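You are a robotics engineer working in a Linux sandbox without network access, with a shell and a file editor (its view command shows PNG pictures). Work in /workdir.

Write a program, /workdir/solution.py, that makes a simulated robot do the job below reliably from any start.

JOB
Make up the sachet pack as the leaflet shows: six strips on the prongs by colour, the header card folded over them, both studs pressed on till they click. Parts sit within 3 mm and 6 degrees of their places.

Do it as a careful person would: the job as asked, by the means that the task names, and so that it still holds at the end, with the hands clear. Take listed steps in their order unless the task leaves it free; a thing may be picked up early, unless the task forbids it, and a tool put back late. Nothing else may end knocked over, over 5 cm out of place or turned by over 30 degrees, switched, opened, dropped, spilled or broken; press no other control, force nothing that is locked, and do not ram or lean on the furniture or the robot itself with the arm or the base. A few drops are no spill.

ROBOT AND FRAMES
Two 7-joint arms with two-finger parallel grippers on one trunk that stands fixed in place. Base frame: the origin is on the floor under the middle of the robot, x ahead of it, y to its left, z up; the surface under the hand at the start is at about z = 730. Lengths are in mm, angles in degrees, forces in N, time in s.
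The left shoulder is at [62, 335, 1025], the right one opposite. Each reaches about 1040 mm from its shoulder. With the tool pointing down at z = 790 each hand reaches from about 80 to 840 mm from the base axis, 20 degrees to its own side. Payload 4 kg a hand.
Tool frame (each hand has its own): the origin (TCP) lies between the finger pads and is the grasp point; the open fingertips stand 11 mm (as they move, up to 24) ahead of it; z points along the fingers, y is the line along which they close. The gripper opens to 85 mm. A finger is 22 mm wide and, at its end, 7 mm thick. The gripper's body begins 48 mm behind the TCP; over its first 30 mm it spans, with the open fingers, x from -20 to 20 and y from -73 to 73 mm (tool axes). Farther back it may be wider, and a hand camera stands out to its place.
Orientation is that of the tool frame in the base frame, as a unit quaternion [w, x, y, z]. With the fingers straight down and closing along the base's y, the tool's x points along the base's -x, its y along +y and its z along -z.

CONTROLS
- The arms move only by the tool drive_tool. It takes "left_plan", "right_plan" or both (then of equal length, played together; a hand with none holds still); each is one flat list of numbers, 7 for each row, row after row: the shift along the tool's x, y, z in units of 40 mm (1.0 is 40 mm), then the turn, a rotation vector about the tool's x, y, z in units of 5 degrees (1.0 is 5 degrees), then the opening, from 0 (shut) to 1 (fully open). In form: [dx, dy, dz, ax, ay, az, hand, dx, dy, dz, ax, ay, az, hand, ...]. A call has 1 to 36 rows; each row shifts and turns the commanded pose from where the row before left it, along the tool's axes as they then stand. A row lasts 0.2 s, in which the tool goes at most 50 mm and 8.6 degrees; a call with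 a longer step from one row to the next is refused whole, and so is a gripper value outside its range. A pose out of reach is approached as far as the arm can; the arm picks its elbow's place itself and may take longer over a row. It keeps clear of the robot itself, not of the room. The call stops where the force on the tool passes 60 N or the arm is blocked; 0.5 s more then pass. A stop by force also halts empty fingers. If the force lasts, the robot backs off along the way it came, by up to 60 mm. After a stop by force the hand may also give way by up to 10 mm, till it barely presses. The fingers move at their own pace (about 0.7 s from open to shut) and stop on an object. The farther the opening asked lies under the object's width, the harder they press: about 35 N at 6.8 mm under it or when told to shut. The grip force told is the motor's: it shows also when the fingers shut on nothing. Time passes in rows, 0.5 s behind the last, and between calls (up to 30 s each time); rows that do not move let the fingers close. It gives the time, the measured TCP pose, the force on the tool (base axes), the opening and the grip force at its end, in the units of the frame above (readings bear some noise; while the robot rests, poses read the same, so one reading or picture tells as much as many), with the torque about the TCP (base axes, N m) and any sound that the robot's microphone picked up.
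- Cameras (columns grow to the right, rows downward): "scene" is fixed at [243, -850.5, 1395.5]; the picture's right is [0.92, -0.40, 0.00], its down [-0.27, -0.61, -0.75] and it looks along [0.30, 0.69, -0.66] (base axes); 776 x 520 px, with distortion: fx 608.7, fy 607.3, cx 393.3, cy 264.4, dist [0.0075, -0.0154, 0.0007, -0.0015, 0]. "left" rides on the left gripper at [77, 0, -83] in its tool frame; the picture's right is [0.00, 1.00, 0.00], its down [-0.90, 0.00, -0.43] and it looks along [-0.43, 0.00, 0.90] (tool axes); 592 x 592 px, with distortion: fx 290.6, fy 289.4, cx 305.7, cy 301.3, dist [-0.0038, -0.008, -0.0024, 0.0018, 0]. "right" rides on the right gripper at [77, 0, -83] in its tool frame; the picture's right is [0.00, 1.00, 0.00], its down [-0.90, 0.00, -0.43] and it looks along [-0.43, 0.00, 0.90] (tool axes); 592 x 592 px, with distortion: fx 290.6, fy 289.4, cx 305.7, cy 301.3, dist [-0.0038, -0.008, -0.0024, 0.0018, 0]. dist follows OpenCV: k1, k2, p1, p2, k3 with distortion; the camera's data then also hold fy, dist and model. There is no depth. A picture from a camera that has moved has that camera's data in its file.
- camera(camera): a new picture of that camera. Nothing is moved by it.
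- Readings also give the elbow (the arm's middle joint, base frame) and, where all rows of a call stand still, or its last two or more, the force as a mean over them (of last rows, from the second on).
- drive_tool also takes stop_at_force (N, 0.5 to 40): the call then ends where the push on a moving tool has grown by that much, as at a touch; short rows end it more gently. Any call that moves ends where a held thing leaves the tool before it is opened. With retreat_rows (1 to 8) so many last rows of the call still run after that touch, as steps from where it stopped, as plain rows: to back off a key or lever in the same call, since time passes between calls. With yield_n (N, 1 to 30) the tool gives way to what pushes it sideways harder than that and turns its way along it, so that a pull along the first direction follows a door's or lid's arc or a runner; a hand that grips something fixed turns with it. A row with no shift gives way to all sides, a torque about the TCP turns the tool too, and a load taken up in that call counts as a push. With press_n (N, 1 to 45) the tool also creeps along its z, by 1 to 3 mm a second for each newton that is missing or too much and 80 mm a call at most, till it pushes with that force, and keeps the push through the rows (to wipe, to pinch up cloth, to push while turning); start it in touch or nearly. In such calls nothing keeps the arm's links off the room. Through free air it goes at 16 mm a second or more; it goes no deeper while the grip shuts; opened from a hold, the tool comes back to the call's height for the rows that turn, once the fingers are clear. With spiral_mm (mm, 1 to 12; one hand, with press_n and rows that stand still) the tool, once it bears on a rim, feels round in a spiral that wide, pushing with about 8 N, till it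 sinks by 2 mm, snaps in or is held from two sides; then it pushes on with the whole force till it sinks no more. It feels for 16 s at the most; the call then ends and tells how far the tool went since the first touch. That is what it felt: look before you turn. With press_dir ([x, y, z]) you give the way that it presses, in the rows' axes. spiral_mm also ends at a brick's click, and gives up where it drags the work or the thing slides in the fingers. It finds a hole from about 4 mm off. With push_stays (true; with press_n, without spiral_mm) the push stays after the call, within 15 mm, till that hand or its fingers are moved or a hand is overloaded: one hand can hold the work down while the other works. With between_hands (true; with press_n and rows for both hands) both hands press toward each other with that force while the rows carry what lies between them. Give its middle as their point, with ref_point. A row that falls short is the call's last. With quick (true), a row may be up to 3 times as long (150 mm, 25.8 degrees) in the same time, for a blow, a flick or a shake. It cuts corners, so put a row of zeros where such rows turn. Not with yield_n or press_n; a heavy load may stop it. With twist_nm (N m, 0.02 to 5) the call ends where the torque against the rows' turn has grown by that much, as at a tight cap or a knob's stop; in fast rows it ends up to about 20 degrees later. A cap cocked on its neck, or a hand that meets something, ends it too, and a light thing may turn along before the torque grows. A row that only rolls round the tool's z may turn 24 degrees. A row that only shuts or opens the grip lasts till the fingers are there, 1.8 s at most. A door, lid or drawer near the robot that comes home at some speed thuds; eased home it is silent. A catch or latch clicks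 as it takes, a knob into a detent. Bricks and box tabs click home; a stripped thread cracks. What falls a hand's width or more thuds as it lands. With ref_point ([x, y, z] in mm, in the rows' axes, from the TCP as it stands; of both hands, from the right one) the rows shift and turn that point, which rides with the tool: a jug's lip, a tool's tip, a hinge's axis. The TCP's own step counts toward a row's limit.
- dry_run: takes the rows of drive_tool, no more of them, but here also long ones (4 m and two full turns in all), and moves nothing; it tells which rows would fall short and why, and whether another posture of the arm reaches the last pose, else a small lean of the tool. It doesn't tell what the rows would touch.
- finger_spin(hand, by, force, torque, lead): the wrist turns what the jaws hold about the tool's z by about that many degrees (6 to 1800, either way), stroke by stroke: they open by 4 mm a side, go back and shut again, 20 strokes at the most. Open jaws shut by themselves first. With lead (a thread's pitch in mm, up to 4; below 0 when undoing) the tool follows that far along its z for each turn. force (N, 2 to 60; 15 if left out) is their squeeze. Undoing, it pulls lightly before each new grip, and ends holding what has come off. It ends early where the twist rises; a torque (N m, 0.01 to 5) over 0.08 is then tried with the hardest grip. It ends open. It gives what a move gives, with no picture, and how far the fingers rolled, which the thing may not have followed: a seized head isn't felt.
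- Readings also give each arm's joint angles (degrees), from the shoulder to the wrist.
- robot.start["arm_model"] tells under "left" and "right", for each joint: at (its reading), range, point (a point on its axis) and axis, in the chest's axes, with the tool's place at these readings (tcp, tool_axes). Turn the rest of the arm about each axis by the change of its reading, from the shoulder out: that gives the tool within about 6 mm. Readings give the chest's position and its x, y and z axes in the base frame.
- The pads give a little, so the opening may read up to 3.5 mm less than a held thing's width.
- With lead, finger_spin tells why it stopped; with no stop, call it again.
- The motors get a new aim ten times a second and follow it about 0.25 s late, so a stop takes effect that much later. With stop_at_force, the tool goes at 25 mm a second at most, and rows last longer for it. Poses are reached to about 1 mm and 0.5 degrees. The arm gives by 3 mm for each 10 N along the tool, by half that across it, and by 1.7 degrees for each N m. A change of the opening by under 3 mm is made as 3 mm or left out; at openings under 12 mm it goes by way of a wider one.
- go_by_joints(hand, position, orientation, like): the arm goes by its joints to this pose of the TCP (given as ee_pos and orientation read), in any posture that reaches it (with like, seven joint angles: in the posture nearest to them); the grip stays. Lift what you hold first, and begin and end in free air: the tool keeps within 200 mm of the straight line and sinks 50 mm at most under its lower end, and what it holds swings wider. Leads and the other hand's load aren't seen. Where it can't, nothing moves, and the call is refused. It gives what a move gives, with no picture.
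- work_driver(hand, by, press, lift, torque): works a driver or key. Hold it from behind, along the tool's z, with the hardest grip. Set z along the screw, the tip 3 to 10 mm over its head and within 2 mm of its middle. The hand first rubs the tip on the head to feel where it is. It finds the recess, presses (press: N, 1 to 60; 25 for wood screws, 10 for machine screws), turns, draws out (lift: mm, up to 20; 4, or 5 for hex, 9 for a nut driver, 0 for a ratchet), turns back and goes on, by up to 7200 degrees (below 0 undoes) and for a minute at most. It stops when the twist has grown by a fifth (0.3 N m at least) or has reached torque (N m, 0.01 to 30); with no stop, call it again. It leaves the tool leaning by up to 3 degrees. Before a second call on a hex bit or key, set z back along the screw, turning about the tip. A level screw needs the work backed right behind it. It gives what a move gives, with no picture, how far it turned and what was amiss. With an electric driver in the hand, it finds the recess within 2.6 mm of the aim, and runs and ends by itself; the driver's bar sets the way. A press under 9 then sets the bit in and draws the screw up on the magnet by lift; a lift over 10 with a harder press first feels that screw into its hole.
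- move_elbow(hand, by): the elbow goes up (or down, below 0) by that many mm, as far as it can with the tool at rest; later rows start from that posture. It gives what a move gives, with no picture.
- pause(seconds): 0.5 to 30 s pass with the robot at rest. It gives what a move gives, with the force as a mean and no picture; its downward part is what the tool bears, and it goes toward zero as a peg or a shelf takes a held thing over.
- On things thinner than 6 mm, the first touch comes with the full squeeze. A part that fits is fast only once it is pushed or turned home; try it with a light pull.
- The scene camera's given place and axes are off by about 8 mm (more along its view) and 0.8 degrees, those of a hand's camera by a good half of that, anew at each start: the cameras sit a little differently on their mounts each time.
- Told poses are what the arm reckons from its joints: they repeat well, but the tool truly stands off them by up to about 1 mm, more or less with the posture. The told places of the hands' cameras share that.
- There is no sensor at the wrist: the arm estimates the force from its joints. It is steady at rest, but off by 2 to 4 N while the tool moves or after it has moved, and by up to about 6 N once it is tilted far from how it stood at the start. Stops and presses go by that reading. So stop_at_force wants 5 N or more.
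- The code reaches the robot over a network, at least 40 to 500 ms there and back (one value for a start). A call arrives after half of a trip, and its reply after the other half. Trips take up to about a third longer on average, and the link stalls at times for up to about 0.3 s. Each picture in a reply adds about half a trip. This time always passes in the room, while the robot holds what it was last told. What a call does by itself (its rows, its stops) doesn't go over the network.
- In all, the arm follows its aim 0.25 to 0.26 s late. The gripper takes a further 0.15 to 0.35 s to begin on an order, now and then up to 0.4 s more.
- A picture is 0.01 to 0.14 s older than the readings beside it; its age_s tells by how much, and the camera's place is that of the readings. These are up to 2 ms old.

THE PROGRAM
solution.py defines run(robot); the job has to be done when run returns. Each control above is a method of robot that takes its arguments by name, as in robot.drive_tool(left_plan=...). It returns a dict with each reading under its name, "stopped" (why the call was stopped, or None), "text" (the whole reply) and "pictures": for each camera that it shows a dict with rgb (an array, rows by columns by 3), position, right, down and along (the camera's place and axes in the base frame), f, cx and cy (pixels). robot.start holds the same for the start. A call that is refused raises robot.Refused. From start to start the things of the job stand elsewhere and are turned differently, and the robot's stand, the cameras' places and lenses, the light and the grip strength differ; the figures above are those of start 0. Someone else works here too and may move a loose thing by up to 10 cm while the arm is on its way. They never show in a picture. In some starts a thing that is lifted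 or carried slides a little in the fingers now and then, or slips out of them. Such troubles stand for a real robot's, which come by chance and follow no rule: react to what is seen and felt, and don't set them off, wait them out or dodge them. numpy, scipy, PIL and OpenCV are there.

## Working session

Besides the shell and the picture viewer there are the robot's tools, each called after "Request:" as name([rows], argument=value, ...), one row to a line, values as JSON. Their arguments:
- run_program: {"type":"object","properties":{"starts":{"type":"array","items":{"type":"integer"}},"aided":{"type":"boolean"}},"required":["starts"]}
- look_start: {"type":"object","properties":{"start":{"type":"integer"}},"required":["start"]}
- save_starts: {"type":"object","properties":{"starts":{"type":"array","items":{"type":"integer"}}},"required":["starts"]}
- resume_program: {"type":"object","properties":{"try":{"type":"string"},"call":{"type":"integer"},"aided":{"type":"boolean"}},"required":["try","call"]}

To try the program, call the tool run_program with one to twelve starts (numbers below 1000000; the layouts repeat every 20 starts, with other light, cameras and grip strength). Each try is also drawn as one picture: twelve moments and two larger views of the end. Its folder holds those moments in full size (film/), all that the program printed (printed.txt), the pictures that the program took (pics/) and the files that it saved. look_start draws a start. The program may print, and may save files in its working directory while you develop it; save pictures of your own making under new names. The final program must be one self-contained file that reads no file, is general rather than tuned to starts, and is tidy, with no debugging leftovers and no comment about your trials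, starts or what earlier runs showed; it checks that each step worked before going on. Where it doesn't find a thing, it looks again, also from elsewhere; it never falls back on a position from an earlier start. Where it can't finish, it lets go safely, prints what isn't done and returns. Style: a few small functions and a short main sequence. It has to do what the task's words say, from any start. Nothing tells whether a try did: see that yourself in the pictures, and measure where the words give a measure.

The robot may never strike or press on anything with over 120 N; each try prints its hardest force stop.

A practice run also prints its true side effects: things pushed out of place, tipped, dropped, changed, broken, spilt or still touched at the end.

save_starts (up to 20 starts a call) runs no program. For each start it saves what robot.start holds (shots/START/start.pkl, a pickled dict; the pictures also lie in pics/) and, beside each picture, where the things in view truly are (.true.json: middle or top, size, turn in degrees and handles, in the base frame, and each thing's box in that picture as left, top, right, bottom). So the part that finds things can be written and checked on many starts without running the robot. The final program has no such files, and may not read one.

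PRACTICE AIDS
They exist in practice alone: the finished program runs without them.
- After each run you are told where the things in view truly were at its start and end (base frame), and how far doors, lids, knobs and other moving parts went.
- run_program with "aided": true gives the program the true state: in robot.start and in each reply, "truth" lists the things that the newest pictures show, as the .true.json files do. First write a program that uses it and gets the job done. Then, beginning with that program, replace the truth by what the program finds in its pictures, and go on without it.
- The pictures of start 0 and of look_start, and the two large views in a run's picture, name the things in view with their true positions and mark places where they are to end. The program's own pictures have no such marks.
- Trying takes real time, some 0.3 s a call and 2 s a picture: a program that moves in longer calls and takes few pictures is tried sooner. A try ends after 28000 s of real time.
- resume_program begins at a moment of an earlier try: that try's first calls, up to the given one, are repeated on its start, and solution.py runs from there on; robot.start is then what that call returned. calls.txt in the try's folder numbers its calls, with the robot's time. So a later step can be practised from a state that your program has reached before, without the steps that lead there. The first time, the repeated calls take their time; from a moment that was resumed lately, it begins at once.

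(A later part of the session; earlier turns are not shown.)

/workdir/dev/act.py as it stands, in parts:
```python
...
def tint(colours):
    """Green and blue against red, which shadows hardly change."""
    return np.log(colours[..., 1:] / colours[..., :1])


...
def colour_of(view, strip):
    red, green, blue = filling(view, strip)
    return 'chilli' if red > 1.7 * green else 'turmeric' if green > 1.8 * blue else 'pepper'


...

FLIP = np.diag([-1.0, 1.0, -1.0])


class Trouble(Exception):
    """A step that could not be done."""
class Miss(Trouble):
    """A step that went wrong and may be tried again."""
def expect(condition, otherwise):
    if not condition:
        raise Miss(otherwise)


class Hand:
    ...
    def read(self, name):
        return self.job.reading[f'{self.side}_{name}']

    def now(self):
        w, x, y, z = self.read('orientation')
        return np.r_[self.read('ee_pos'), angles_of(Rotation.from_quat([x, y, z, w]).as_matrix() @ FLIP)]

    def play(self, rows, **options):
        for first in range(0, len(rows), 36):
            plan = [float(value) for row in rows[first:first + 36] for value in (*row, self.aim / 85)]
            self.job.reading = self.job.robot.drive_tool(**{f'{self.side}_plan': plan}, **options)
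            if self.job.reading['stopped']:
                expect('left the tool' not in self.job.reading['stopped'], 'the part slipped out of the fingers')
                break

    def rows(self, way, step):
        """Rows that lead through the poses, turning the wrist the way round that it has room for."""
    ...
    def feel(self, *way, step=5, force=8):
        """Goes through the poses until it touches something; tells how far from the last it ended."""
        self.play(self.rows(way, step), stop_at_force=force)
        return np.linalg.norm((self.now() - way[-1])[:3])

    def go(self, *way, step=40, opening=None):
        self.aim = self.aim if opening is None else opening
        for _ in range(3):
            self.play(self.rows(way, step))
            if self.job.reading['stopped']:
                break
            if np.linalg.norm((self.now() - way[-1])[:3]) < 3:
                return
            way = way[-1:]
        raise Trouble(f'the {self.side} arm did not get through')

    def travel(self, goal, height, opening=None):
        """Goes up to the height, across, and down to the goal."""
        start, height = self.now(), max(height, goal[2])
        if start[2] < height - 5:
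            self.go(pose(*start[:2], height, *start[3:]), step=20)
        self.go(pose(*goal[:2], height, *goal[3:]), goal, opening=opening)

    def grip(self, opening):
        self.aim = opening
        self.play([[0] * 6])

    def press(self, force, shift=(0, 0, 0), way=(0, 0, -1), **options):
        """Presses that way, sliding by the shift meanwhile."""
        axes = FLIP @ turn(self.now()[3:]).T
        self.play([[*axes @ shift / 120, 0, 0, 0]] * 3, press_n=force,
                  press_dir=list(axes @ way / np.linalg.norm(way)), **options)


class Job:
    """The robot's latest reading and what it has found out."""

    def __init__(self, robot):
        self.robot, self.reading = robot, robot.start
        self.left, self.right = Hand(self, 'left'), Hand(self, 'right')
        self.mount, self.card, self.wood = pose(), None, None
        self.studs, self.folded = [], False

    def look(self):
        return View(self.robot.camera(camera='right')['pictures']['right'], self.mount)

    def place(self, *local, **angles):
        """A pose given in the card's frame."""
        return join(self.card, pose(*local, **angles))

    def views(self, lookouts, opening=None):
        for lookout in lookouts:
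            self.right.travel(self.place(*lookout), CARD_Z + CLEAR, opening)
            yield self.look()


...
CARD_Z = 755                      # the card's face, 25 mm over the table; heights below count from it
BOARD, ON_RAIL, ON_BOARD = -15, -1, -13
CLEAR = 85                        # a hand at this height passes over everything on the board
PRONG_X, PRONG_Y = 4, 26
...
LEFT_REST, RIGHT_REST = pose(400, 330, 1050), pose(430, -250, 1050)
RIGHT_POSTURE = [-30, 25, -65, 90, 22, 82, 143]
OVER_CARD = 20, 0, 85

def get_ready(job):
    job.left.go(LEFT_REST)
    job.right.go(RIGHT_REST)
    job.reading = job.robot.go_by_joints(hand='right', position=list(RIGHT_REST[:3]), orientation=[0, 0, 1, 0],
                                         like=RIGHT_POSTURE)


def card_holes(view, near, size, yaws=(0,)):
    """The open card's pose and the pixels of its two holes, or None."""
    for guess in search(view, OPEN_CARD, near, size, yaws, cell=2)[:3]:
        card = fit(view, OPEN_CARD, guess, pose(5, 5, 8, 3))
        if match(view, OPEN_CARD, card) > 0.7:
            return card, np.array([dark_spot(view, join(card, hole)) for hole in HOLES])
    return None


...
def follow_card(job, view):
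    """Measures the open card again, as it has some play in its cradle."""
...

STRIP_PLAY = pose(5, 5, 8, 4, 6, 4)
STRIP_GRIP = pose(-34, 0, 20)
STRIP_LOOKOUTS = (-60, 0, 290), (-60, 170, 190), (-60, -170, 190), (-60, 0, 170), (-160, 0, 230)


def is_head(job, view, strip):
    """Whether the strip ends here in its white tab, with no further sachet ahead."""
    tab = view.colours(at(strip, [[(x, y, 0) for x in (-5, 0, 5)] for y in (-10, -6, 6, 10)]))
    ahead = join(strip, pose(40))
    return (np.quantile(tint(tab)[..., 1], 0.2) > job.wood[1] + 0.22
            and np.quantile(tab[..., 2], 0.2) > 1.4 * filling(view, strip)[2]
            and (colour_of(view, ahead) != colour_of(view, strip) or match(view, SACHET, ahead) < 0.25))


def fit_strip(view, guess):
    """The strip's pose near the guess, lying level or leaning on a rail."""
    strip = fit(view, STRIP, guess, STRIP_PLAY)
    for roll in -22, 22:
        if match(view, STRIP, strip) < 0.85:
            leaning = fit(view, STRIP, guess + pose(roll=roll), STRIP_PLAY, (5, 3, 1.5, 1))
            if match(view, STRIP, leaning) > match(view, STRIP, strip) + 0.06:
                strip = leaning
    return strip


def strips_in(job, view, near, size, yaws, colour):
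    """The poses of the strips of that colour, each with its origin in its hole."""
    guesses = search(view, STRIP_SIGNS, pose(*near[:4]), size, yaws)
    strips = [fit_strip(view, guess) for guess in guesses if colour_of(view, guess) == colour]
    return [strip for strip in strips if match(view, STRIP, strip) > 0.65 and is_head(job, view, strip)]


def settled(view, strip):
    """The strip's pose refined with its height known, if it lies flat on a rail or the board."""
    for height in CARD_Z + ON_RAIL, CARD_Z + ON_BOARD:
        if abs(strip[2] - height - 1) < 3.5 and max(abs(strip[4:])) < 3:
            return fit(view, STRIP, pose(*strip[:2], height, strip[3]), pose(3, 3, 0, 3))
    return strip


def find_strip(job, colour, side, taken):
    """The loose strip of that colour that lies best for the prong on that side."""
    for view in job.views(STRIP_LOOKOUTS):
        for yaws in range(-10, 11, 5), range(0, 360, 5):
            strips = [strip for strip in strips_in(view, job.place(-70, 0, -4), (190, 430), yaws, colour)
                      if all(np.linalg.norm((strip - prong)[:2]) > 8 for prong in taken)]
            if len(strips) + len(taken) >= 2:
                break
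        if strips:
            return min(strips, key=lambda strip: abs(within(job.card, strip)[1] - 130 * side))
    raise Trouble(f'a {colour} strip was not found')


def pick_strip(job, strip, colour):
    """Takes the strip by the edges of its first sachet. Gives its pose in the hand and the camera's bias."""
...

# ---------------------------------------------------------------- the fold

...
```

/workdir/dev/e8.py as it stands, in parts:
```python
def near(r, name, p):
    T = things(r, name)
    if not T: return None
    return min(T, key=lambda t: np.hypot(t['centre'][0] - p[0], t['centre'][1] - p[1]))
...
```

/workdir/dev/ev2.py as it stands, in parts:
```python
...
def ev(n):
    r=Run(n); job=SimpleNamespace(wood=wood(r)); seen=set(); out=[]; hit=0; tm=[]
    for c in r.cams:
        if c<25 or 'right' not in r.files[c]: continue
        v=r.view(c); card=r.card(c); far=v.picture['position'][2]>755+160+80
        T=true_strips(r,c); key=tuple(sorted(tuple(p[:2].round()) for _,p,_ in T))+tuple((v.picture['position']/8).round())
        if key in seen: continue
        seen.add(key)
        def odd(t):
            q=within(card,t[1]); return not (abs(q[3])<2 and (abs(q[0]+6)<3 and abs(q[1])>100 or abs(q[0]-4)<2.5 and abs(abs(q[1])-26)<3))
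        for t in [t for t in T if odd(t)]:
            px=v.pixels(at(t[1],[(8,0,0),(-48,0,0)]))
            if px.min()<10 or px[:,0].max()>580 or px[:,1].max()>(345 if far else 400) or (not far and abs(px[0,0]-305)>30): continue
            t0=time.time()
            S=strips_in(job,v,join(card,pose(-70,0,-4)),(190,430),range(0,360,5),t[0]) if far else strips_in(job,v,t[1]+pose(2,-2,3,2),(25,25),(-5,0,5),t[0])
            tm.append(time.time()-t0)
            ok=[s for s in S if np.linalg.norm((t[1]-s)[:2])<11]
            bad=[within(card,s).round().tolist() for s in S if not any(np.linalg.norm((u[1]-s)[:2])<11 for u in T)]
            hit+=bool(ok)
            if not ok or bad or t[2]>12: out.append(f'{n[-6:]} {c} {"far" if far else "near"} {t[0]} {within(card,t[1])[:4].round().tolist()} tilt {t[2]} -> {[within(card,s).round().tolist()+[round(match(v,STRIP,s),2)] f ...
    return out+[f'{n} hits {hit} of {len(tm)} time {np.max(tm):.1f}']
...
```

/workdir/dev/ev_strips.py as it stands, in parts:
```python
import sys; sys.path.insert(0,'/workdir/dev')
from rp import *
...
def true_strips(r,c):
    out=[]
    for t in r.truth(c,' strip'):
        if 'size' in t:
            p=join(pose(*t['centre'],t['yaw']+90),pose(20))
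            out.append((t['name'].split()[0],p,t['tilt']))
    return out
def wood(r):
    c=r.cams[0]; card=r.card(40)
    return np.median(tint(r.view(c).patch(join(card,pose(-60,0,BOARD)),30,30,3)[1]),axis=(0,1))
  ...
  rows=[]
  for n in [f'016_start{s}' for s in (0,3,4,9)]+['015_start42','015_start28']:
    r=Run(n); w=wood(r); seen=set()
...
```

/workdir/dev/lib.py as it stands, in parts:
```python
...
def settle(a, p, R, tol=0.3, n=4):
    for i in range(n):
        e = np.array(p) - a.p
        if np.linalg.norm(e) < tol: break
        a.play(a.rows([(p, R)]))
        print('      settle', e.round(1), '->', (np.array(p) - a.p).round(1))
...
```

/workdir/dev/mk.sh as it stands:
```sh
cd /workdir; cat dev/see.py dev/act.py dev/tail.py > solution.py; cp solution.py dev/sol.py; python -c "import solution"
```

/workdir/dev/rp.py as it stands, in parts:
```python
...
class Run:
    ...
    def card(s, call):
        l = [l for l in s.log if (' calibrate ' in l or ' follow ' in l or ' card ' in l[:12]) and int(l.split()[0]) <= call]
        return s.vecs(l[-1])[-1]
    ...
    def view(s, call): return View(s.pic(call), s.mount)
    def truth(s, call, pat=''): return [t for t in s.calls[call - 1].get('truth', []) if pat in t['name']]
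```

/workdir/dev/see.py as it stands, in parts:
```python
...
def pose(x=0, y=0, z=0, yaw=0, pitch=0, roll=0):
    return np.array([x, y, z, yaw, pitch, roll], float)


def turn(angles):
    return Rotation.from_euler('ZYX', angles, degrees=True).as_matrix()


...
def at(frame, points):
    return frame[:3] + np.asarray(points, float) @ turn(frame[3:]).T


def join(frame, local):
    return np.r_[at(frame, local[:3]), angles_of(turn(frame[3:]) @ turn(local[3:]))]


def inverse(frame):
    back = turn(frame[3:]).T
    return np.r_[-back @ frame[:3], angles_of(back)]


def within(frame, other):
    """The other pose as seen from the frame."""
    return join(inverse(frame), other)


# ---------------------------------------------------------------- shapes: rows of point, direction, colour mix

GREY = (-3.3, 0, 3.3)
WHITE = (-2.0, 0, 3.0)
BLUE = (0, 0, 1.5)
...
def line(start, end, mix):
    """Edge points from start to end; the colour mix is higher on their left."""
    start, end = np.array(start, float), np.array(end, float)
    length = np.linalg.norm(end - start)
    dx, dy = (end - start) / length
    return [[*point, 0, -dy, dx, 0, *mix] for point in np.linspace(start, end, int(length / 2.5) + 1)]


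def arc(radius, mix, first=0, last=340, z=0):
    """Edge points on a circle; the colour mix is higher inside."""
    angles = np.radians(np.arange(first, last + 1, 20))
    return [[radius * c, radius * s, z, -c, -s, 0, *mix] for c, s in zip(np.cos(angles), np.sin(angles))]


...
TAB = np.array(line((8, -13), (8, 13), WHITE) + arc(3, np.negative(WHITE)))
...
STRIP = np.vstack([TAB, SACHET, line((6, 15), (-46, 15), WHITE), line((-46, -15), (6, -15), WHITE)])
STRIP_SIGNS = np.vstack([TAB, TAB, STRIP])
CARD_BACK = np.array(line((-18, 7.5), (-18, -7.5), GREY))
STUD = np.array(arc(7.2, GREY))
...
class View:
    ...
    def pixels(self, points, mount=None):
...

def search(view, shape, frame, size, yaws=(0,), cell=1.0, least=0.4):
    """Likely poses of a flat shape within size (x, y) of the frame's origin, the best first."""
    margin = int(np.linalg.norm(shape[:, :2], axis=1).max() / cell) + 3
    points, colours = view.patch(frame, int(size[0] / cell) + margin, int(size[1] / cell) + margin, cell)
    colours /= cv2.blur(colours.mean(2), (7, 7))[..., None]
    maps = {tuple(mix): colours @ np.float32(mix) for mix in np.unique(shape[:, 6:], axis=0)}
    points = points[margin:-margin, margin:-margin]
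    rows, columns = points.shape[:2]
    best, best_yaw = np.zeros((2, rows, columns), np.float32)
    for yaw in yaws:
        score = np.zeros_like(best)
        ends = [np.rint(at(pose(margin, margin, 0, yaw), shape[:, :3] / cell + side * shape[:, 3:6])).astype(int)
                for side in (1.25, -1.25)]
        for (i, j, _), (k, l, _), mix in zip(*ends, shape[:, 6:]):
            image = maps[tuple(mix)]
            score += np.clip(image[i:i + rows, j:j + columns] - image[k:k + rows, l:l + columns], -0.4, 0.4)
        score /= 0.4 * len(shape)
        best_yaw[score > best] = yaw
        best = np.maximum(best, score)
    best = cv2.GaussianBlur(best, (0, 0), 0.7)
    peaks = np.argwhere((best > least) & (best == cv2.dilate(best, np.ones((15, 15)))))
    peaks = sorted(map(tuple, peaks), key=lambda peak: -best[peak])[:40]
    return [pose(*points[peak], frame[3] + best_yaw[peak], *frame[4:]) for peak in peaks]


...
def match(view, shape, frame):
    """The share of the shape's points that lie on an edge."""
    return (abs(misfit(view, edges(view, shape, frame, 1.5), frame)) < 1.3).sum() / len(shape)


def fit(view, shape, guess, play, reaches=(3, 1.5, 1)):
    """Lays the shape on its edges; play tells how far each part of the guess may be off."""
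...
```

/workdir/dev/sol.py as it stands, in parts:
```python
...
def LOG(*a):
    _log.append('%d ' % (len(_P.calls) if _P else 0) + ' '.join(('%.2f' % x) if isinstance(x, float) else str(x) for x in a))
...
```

View /tmp/a.png

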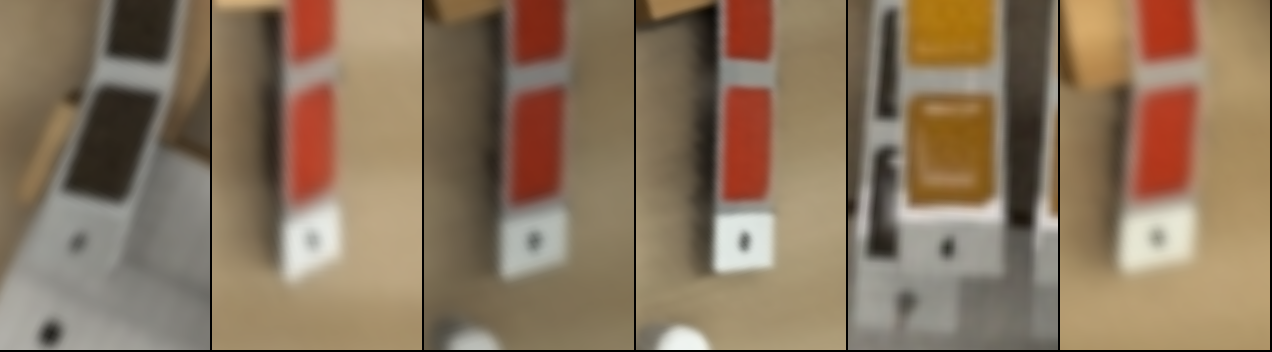

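```bash
cd /workdir; sed -i 's/key=lambda peak: -best\[peak\])\[:40\]/key=lambda peak: -best[peak])/' dev/see.py; sh dev/mk.sh; cat > /tmp/t.py <<'E'
import sys; sys.path.insert(0,'/workdir/dev')
from ev_strips import *
from types import SimpleNamespace
NARROW=np.array((line((8,-6),(8,6),WHITE)+arc(3,np.negative(WHITE),0,320)[::2])+ 2*line((-12,5),(-12,-5),BLUE)+2*line((-44,-5),(-44,5),BLUE)+line((-52,5),(-52,-5),BLUE)+line((-40,8),(-16,8),BLUE)+line((-16,-8),(-40,-8),BLUE))
for n,c,col,xy in (('016_start0',106,'pepper',(9,-21)),('016_start0',275,'chilli',(57,281)),('016_start3',160,'chilli',(57,191)),('016_start3',219,'chilli',(57,191)),('016_start9',139,'turmeric',(-13,-13)),('015_start28',126,'chilli',(36,201)),('016_start9',315,'chilli',(8,71))):
    r=Run(n); job=SimpleNamespace(wood=wood(r)); v=r.view(c); card=r.card(c)
    t=[t for t in true_strips(r,c) if np.linalg.norm(within(card,t[1])[:2]-xy)<3][0]
    for w,shape in (('1',STRIP_SIGNS),('.7',STRIP_SIGNS*[1,.7,1,1,1,1,1,1,1]),('N',NARROW)):
        t0=time.time()
        G=search(v,shape,join(card,pose(-70,0,-4)),(190,430),range(0,360,5),least=0.3)
        H=[g for g in G if colour_of(v,g)==col and is_head(job,v,g)]
        print(n,c,w,len(G),len(H),round(time.time()-t0,1),end=' ')
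        for k,g in enumerate(G):
            if np.linalg.norm((g-t[1])[:2])<14 and abs((g[3]-t[1][3]+180)%360-180)<25:
                o=[]
                for roll in (0,-28,28):
                    s=fit(v,STRIP,g+pose(roll=roll),STRIP_PLAY,(5,3,1.5,1)); o.append((round(match(v,STRIP,s),2),bool(is_head(job,v,s)),within(card,s).round().tolist()))
                print(k,bool(is_head(job,v,g)),str(max(o)).replace('.0,',',').replace('np.float64',''),end='')
        print()
E
python /tmp/t.py
```

```text
016_start0 106 1 110 1 2.4 
016_start0 106 .7 130 1 2.4 
016_start0 106 N 156 2 0.9 51 True ((0.59), True, [10, -30, 18, 6, -10, -43.0])
016_start0 275 1 113 1 2.3 
016_start0 275 .7 124 1 2.4 
016_start0 275 N 113 1 0.9 65 False ((0.33), True, [54, 276, -2, -5, -1, -29.0])
016_start3 160 1 94 1 2.4 78 False ((0.65), True, [55, 191, -5, -16, 2, -27.0])
016_start3 160 .7 112 1 2.3 30 False ((0.63), True, [55, 191, -4, -16, 2, -25.0])
016_start3 160 N 123 1 0.9 7 False ((0.66), True, [55, 191, -5, -18, 1, -30.0])
016_start3 219 1 57 1 2.3 26 False ((0.77), True, [56, 193, -7, -16, 2, -26.0])
016_start3 219 .7 77 1 2.3 5 False ((0.77), True, [56, 193, -7, -16, 2, -26.0])
016_start3 219 N 101 2 1.0 4 False ((0.77), True, [56, 193, -7, -16, 2, -26.0])
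016_start9 139 1 100 3 2.4 59 True ((0.82), True, [-14, -14, 13, 4, 3, -0.0])
016_start9 139 .7 124 2 2.4 96 True ((0.83), True, [-14, -14, 13, 4, 3, -1.0])
016_start9 139 N 143 2 0.9 24 True ((0.83), True, [-14, -14, 12, 4, 2, -0.0])
015_start28 126 1 89 2 2.4 82 True ((0.51), True, [36, 202, -12, -13, 2, -22.0])
015_start28 126 .7 94 2 2.4 53 True ((0.5), True, [36, 201, -11, -12, 2, -21.0])
015_start28 126 N 112 2 0.9 13 True ((0.5), True, [36, 201, -10, -12, 1, -21.0])
016_start9 315 1 83 1 2.3 0 False ((0.85), False, [4, 65, -5, 0, 1, 0.0])
016_start9 315 .7 100 1 2.4 0 False ((0.85), False, [4, 66, -6, 0, 1, 0.0])
016_start9 315 N 85 1 0.9 0 False ((0.85), False, [4, 66, -6, 0, 1, 0.0])
```

```bash
cd /workdir; python - <<'E'
s=open('dev/see.py').read()
s=s.replace('''STRIP_SIGNS = np.vstack([TAB, TAB, STRIP])
''','''STRIP_SIGNS = np.array(line((8, -6), (8, 6), WHITE) + arc(3, np.negative(WHITE))[::2] + line((-52, 5), (-52, -5), BLUE)
                       + 2 * line((-12, 5), (-12, -5), BLUE) + 2 * line((-44, -5), (-44, 5), BLUE)
                       + line((-40, 12.5), (-20, 12.5), BLUE) + line((-20, -12.5), (-40, -12.5), BLUE))
''')
s=s.replace('cell=1.0, least=0.4','cell=1.0, least=0.3')
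open('dev/see.py','w').write(s)
a=open('dev/act.py').read()
a=a.replace("for x in (-5, 0, 5)] for y in (-10, -6, 6, 10)]))","for x in (-5, 0, 2, 5)] for y in (-6, 6)]))")
a=a.replace('''    guesses = search(view, STRIP_SIGNS, pose(*near[:4]), size, yaws)
    strips = [fit_strip(view, guess) for guess in guesses if colour_of(view, guess) == colour]
    return [strip for strip in strips if match(view, STRIP, strip) > 0.65 and is_head(job, view, strip)]
''','''    guesses = search(view, STRIP_SIGNS, pose(*near[:4]), size, yaws)
    strips = [fit_strip(view, guess) for guess in guesses if is_head(job, view, guess, colour)]
    return [strip for strip in strips if match(view, STRIP, strip) > 0.55 and is_head(job, view, strip, colour)]
''')
a=a.replace("def is_head(job, view, strip):\n    \"\"\"Whether the strip ends","def is_head(job, view, strip, colour):\n    \"\"\"Whether a strip of that colour ends")
a=a.replace("    return (np.quantile(tint(tab)[..., 1], 0.2)","    return (colour_of(view, strip) == colour and np.quantile(tint(tab)[..., 1], 0.2)")
a=a.replace("colour_of(view, ahead) != colour_of(view, strip)","colour_of(view, ahead) != colour")
a=a.replace('''    strip = fit(view, STRIP, guess, STRIP_PLAY)
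    for roll in -22, 22:''','''    strip = fit(view, STRIP, guess, STRIP_PLAY, (5, 3, 1.5, 1))
    for roll in -25, 25:''')
open('dev/act.py','w').write(a)
e=open('dev/ev2.py').read()
e=e.replace("for t in [t for t in T if odd(t)]:","""hidden=lambda t: any(u[1][2]>t[1][2]+2 and np.linalg.norm((u[1]-t[1])[:2])<25 for u in T)
        for t in [t for t in T if not hidden(t) and (odd(t) or (c+int(t[1][1]))%4==0)]:""")
e=e.replace("if not ok or bad or t[2]>12:","if not ok or bad or t[2]>12 or len(ok)>1 or (not far and np.linalg.norm((ok[0]-t[1])[:3])>3.5):")
open('dev/ev2.py','w').write(e)
e=open('dev/ev_strips.py').read()
e=e.replace("t['yaw']+90)","t['yaw']+90-180*(t['tilt']>90))")
open('dev/ev_strips.py','w').write(e)
E
sh dev/mk.sh; time python dev/ev2.py
```

```text
start0 106 far pepper [9, -21, 15, 25] tilt 40 -> [[8, -29, 25, 8, -27, 30, (0.56)]] 
start0 168 far pepper [9, -21, 15, 25] tilt 40 -> [[10, -29, 20, 9, -26, 28, (0.6)]] 
start0 188 near pepper [9, -22, 15, 25] tilt 40 -> [] 
start0 191 far pepper [9, -22, 15, 25] tilt 40 -> [] 
start0 206 far pepper [9, -22, 15, 25] tilt 40 -> [[8, -30, 23, 9, -27, 28, (0.66)]] 
start0 222 far turmeric [22, -72, -13, 9] tilt 180 -> [[18, -71, -5, 9, 3, -2, (0.99)]] 
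start0 224 near turmeric [22, -72, -13, 9] tilt 180 -> [[21, -73, -11, 9, 0, 0, (1)]] 
start0 240 far turmeric [22, -72, -13, 9] tilt 180 -> [[18, -71, -4, 9, 2, -0, (0.97)]] 
start0 275 far turmeric [22, -72, -13, 9] tilt 180 -> [[19, -72, -7, 9, 2, -2, (0.97)]] 
start0 275 far chilli [57, 281, -7, -1] tilt 29 -> [] 
start0 292 far turmeric [22, -72, -13, 9] tilt 180 -> [[18, -72, -5, 9, 2, -2, (1)]] 
start0 292 far chilli [57, 281, -7, -1] tilt 29 -> [] 
start0 294 near chilli [-18, 29, 6, 3] tilt 0 -> [[-20, 27, 9, 3, 3, -2, (0.87)]] 
start0 313 far turmeric [22, -72, -13, 9] tilt 180 -> [[19, -72, -6, 9, 3, -2, (0.96)]] 
start0 313 far chilli [57, 281, -7, -1] tilt 29 -> [] 
start0 351 far turmeric [22, -72, -13, 9] tilt 180 -> [[21, -73, -12, 9, 1, -3, (1)]] 
start0 373 far turmeric [22, -72, -13, 9] tilt 180 -> [[22, -73, -13, 9, 2, -3, (1)]] 
start0 380 far turmeric [22, -72, -13, 9] tilt 180 -> [[17, -75, -5, 9, 0, -0, (0.99)]] 
start0 417 near turmeric [22, -72, -13, 9] tilt 180 -> [[21, -73, -12, 9, 2, -0, (1)]] 
start0 419 near turmeric [22, -72, -13, 9] tilt 180 -> [[21, -73, -12, 9, 1, 0, (0.99)]] 
016_start0 hits 58 of 63 time 1.8
start3 122 far turmeric [38, -194, -8, 1] tilt 14 -> [[37, -192, -12, 2, 13, -1, (0.9)]] 
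start3 124 near turmeric [38, -194, -8, 1] tilt 14 -> [[37, -193, -11, 1, 14, 0, (1)]] 
start3 144 far turmeric [5, -28, 6, -0] tilt 0 -> [] 
start3 160 far turmeric [5, -28, 6, -0] tilt 0 -> [] 
start3 160 far chilli [57, 191, -7, -16] tilt 27 -> [[56, 191, -5, -16, 1, -26, (0.64)]] 
start3 181 far chilli [57, 192, -7, -16] tilt 28 -> [[56, 192, -5, -17, -1, -30, (0.59)]] 
start3 187 far chilli [57, 192, -7, -16] tilt 28 -> [[54, 190, -3, -16, 3, -29, (0.63)]] 
start3 219 far chilli [57, 192, -7, -16] tilt 28 -> [[56, 193, -7, -16, 2, -24, (0.76)]] 
start3 230 far chilli [57, 192, -7, -16] tilt 28 -> [[56, 192, -6, -16, 1, -26, (0.78)]] 
start3 245 far chilli [57, 192, -7, -16] tilt 28 -> [[56, 192, -6, -16, 1, -25, (0.77)]] 
start3 258 far chilli [57, 192, -7, -16] tilt 28 -> [[56, 192, -7, -16, 1, -26, (0.77)]] 
016_start3 hits 21 of 23 time 1.4
start4 44 near pepper [31, 128, -6, 1] tilt 12 -> [[29, 130, -9, 2, 13, -0, (1)]] 
start4 66 near pepper [6, 25, 2, -0] tilt 0 -> [[4, 26, 4, 0, 0, -0, (0.96)], [6, 26, 16, 0, -4, 23, (0.56)]] 
start4 83 near pepper [-5, 25, 2, -0] tilt 0 -> [[-7, 26, 3, -0, 0, 0, (1)], [3, 26, 5, -0, 2, -12, (0.56)]] 
start4 115 near pepper [-0, 44, 5, 10] tilt 5 -> [[-2, 46, 8, 10, -3, 2, (1)]] 
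start4 117 near pepper [-0, 44, 5, 10] tilt 5 -> [[-3, 46, 7, 10, -4, 0, (1)]] 
start4 252 near chilli [-13, -27, 10, -0] tilt 0 -> [[-15, -26, 13, -0, 1, 1, (0.99)]] 
016_start4 hits 37 of 37 time 1.4
start9 88 near turmeric [-12, 26, 6, 0] tilt 0 -> [[-13, 26, 8, 0, 0, 0, (0.86)], [-7, 26, 16, 0, -6, 13, (0.71)]] 
start9 96 near turmeric [-12, 26, 6, 0] tilt 0 -> [[-13, 26, 8, 0, 0, -0, (0.86)], [-5, 26, 12, 0, -6, 1, (0.67)]] 
start9 141 near turmeric [-12, 26, 6, 0] tilt 0 -> [[-13, 26, 9, -0, 1, -2, (0.91)]] 
start9 143 near turmeric [-12, 26, 6, 0] tilt 0 -> [[-13, 26, 8, 0, 0, -0, (0.86)], [-8, 25, 17, 0, -5, 16, (0.68)]] 
start9 151 near turmeric [-12, 26, 6, 0] tilt 0 -> [[-13, 26, 8, 0, 0, -1, (0.86)], [-8, 25, 16, 0, -5, 16, (0.69)]] 
start9 167 near turmeric [-12, 26, 6, 0] tilt 0 -> [[-13, 26, 8, 0, -0, 0, (0.86)], [-9, 26, 18, 0, -3, 18, (0.69)]] 
start9 173 near turmeric [-12, 26, 6, 0] tilt 0 -> [[-12, 26, 10, 0, -1, -0, (0.92)]] 
start9 242 far turmeric [-12, 22, 6, -2] tilt 0 -> [] BAD [[-25, 21, 43, -0, 16, 0]]
start9 242 far turmeric [-13, -13, 6, 4] tilt 0 -> [[-16, -13, 16, 4, 5, -0, (0.82)]] BAD [[-25, 21, 43, -0, 16, 0]]
016_start9 hits 51 of 52 time 2.0
tart42 232 far chilli [4, -25, 10, 0] tilt 0 -> [] 
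tart42 241 near chilli [3, 26, 10, 0] tilt 0 -> [] 
015_start42 hits 19 of 21 time 1.5
tart28 112 far turmeric [4, 26, 6, -0] tilt 0 -> [] BAD [[-9, 25, 39, 3, 14, 7]]
tart28 112 far turmeric [4, -26, 6, -0] tilt 0 -> [[-5, -25, 28, -2, 10, -2, (0.73)]] BAD [[-9, 25, 39, 3, 14, 7]]
tart28 126 far chilli [36, 201, -6, -10] tilt 24 -> [] 
tart28 146 far chilli [36, 201, -6, -10] tilt 24 -> [] 
tart28 148 far chilli [36, 201, -6, -10] tilt 24 -> [[35, 200, -7, -11, 6, -20, (0.94)]] 
tart28 148 far chilli [4, 26, 10, -0] tilt 0 -> [] 
tart28 150 near chilli [36, 201, -6, -10] tilt 24 -> [[36, 200, -7, -12, 5, -23, (1)]] 
tart28 188 near chilli [4, -26, 11, -0] tilt 1 -> [] 
015_start28 hits 18 of 23 time 1.4
real	1m46.590s
user	3m16.270s
sys	0m1.942s
```

```bash
cd /workdir; python - <<'E'
import sys; sys.path.insert(0,'/workdir/dev')
from rp import *
r=Run('015_start25')
for c in r.cams:
    t=r.truth(c,'board')
    if t: print(t[0], r.card(40)); break
a=open('dev/act.py').read()
def sub(old,new,n=1):
    global a
    assert a.count(old)>=1,old
    a=a.replace(old,new) if n==0 else a.replace(old,new,n)
def between(first,last,new):
    global a
    i,j=a.index(first),a.index(last) if last else len(a)
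    a=a[:i]+new+a[j:]

sub("        raise Trouble(f'the {self.side} arm did not get through')","        raise Miss(f'the {self.side} arm did not get through')")
sub("        self.go(pose(*goal[:2], height, *goal[3:]), goal, opening=opening)",
    "        self.go(pose(*goal[:2], height, *goal[3:]), goal, step=25 if self.holds() else 40, opening=opening)")
between("    def press(self","class Job",'''    def holds(self, width=None):
        """Whether the fingers are stopped by something, of about that width if one is given."""
        opening = self.read('opening')
        return opening > self.aim + 1.6 and opening > 8 and abs(opening - (width or opening)) < 2

    def press(self, force, *way, toward=(0, 0, -1), **options):
        """Presses in that direction, sliding through the poses meanwhile."""
        toward = FLIP @ turn(self.now()[3:]).T @ toward
        self.play(self.rows(way, 4) + [[0] * 6] * 3, press_n=force, press_dir=list(toward / np.linalg.norm(toward)),
                  **options)


''')
sub("        self.studs, self.folded = [], False","        self.hung, self.folded, self.fastened = {LEFT: 0, RIGHT: 0}, False, []\n        self.loose_studs = []")
sub("FLIP = np.diag([-1.0, 1.0, -1.0])","FLIP = np.diag([-1.0, 1.0, -1.0])\nLEFT, RIGHT = 1, -1")
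sub("BOARD, ON_RAIL, ON_BOARD = -15, -1, -13","TABLE, BOARD, RAIL = -25, -15, -3")
between("def get_ready","def card_holes",'''def unwind(job):
    """Takes the right arm up and into its usual posture."""
    job.right.travel(RIGHT_REST, RIGHT_REST[2])
    job.reading = job.robot.go_by_joints(hand='right', position=list(RIGHT_REST[:3]), orientation=[0, 0, 1, 0],
                                         like=RIGHT_POSTURE)


''')
between("STRIP_PLAY =","def is_head",'''STRIP_PLAY = pose(5, 5, 8, 4, 6, 4)
STRIP_WIDTH = 30.5
STRIP_LOOKOUTS = [(-60, 0, 290), *[(-40, side * y, 190) for y in (170, 60, 270) for side in (LEFT, RIGHT)],
                  (-160, 0, 230)]
LANES = np.array([-295, -227, -159, -84, 84, 159, 227, 295])      # the bare board between the rails


def next_place(job, side):
    """Where the next strip on that prong has to lie."""
    return job.place(PRONG_X, side * PRONG_Y, 2.3 + 4 * job.hung[side])


''')
between("def fit_strip","# ---------------------------------------------------------------- the fold",'''def fit_strip(view, guess):
    """The strip's pose near the guess, lying level or leaning on a rail."""
    strip = fit(view, STRIP, guess, STRIP_PLAY)
    for roll in -25, 25:
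        if match(view, STRIP, strip) < 0.8:
            leaning = fit(view, STRIP, np.r_[guess[:5], roll], STRIP_PLAY, (5, 3, 1.5, 1))
            if match(view, STRIP, leaning) > match(view, STRIP, strip) + 0.1:
                strip = leaning
    return strip


def strips_in(job, view, near, size, yaws, colour):
    """The poses of the strips of that colour, each with its origin in its hole, the clearest first."""
    level = pose(*near[:2], np.clip(near[2], CARD_Z + BOARD, CARD_Z + 14), near[3])
    guesses = [near] + search(view, STRIP_SIGNS, level, size, yaws)
    fits = [fit_strip(view, guess) for guess in guesses if is_head(job, view, guess, colour)]
    strips = []
    for strip in sorted(fits, key=lambda strip: -match(view, STRIP, strip)):
        if (match(view, STRIP, strip) > 0.55 and is_head(job, view, strip, colour)
                and all(apart(strip, other) > 20 for other in strips)):
            strips.append(strip)
    return strips


def settled(job, view, strip):
    """The strip's pose refined with its height known, if it lies flat on a rail, the board or the pack."""
    y = within(job.card, strip)[1]
    heights = CARD_Z + np.array([RAIL + 2, BOARD + 2]) if abs(y) > 50 else [next_place(job, np.sign(y))[2]]
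    for height in heights:
        if abs(strip[2] - height - 1) < 3.5 and max(abs(strip[4:])) < 3:
            return fit(view, STRIP, pose(*strip[:2], height, strip[3]), pose(3, 3, 0, 3))
    return strip


def find_strip(job, colour, side):
    """The loose strip of that colour that lies best for the prong on that side."""
    strips, count = [], 2 if side == LEFT else 1
    for view in job.views(STRIP_LOOKOUTS):
        hung = view.pixels(next_place(job, LEFT)[:3] - [0, 0, 4])
        for strip in strips_in(job, view, job.place(-70, 0, -4), (190, 430), range(0, 360, 5), colour):
            loose = side == LEFT or np.linalg.norm(view.pixels(strip[:3]) - hung) > 8
            if loose and all(apart(strip, other) > 20 for other in strips):
                strips.append(strip)
        if len(strips) >= count:
            break
    expect(strips, f'a {colour} strip was not found')
    return min(strips, key=lambda strip: abs(within(job.card, strip)[1] - 130 * side))


def approach_strip(job, strip, colour):
    """Brings the open fingers round the strip's first sachet. Gives the strip's pose and whether they got there."""
    hand = job.right
    hand.travel(join(pose(*strip[:4]), pose(-10, 0, 86)), CARD_Z + CLEAR, opening=42)
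    for lift, size in (18, 25), (0, 8):
        view = job.look()
        found = strips_in(job, view, strip, (size, size), range(-20, 21, 5), colour)
        expect(found, 'the strip is no longer where it was')
        strip = settled(job, view, found[0])
        LOG('strip', within(job.card, strip), match(view, STRIP, strip))
        on_rail = abs(strip[2] - CARD_Z - RAIL - 2) < 0.01
        goal = join(strip, pose(-34, 0, 16 if on_rail else 20))
        goal[2] = max(goal[2], CARD_Z + BOARD + 24.5) + lift
        if hand.feel(goal, step=8) > 3.5:
            return strip, False
    if job.reading['stopped']:
        hand.go(hand.now() + pose(z=1), step=2)
    return strip, True


def drag_strip(job, strip):
    """Draws a strip that the fingers can't get round off the card, or out to the open board, with a fingertip."""
    hand, (x, y, z, yaw) = job.right, within(job.card, strip)[:4]
    sachet = pose(*at(strip, (-28, 0, 0)), strip[3])
    hand.grip(42)
    hand.go(sachet + pose(z=55), step=10)
    hand.grip(0)
    hand.feel(sachet + pose(z=20), step=4, force=5)
    start = within(job.card, hand.now())
    if abs(y) < 50 and z > -8:
        way = [join(start, pose(-30))]
    else:
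        lane, yaw = LANES[abs(LANES - start[1]).argmin()], yaw - np.clip(yaw, -15, 15)
        way = [pose(ahead, lane, start[2], yaw) for ahead in (start[0], 40 if abs(x - 68) > 12 else 62)]
    LOG('drag', start, way)
    hand.press(6, *[job.place(*spot) for spot in way])


def pick_strip(job, strip, colour):
    """Takes the strip by the edges of its first sachet. Gives its pose in the hand and the camera's bias."""
    hand = job.right
    strip, round_it = approach_strip(job, strip, colour)
    if round_it:
        hand.grip(32)
        hand.grip(27)
        view = job.look()
        seen = fit(view, STRIP, strip, STRIP_PLAY)
        LOG('gripped', hand.read('opening'), match(view, STRIP, seen))
        if hand.holds(STRIP_WIDTH) and match(view, STRIP, seen) > 0.6:
            strip = settled(job, view, seen)
            LOG('held', within(hand.now(), strip), within(seen, strip))
            return within(hand.now(), strip), within(seen, strip)
    drag_strip(job, strip)
    raise Miss('the fingers did not get the strip')


def held_strip(job, held, bias):
    """The strip's pose in the hand as it is seen now, for it may have slid."""
    view, hand = job.look(), job.right.now()
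    for guess in [join(hand, held)] + search(view, STRIP_SIGNS, join(hand, held), (15, 5), (-5, 0, 5))[:2]:
        seen = fit(view, STRIP, guess, pose(4, 1, 4, 3, 8, 3))
        LOG('  in hand', within(hand, join(seen, bias)), match(view, STRIP, seen))
        if match(view, STRIP, seen) > 0.62:
            return within(hand, join(seen, bias))
    return held


def carry_strip(job, held, spot):
    """Lifts the strip clear and lays its tail down toward the spot."""
    hand, goal = job.right, join(spot, inverse(held))
    lifted = hand.now()
    lifted[2] = CARD_Z + 160
    ways = ([lifted], [np.r_[at(goal, (-72, 0, 0))[:2], lifted[2], goal[3:]]],
            [join(goal, pose(x, 0, z)) for x, z in ((-72, 113), (-33, 82), (-12, 50), (0, 30))])
    for way, step in zip(ways, (25, 25, 15)):
        hand.go(*way, step=step)
        expect(hand.holds(STRIP_WIDTH), 'the strip slipped out of the fingers')


def thread_strip(job, held, spot):
    """Lowers the strip's hole over the prong till the fingertips are just over the pack, and lets go."""
    hand, goal = job.right, join(spot, inverse(held))
    hand.settle(goal + pose(z=27))
    goal[2] = max(goal[2] + 1.5, spot[2] + 21.5)
    hand.feel(goal, step=4, force=6)
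    hand.grip(38)


def on_prong(view, spot, colour):
    strip = fit(view, STRIP, spot, pose(3, 3, 0, 3))
    off = within(spot, strip)
    LOG('on prong', off, match(view, STRIP, strip), colour_of(view, strip))
    return (match(view, STRIP, strip) > 0.6 and colour_of(view, strip) == colour
            and np.linalg.norm(off[:2]) < 2.4 and abs(off[3]) < 4)


def hang_strip(job, colour, side):
    held, bias = pick_strip(job, find_strip(job, colour, side), colour)
    carry_strip(job, held, next_place(job, side))
    thread_strip(job, held_strip(job, held, bias), next_place(job, side))
    view = next(job.views([OVER_CARD], opening=85))
    follow_card(job, view)
    expect(on_prong(view, next_place(job, side), colour), 'the strip is not on its prong')
    job.hung[side] += 1


''')
sub('''    def travel(self''','''    def settle(self, goal):
        """Goes to the goal slowly, and makes up for what is missing."""
        for _ in range(3):
            if apart(self.now(), goal) > 0.7 or abs(self.now() - goal)[2] > 4:
                self.go(goal, step=6)

    def travel(self''')
open('dev/act.py','w').write(a)
s=open('dev/see.py').read()
s=s.replace('''    return join(inverse(frame), other)
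''','''    return join(inverse(frame), other)


def apart(one, other):
    """The distance between two poses as seen from above."""
    return np.linalg.norm((one - other)[:2])
''')
open('dev/see.py','w').write(s)
E
```

```text
{'name': 'sachet pack work board', 'centre': [405.0, -180.0, 744.0], 'size': [900.0, 360.0, 28.0], 'yaw': -90.0, 'tilt': 0, 'foot_top_z': [730.0, 758.0]} [ 476.08 -178.83  755.     -0.03    0.      0.  ]
```

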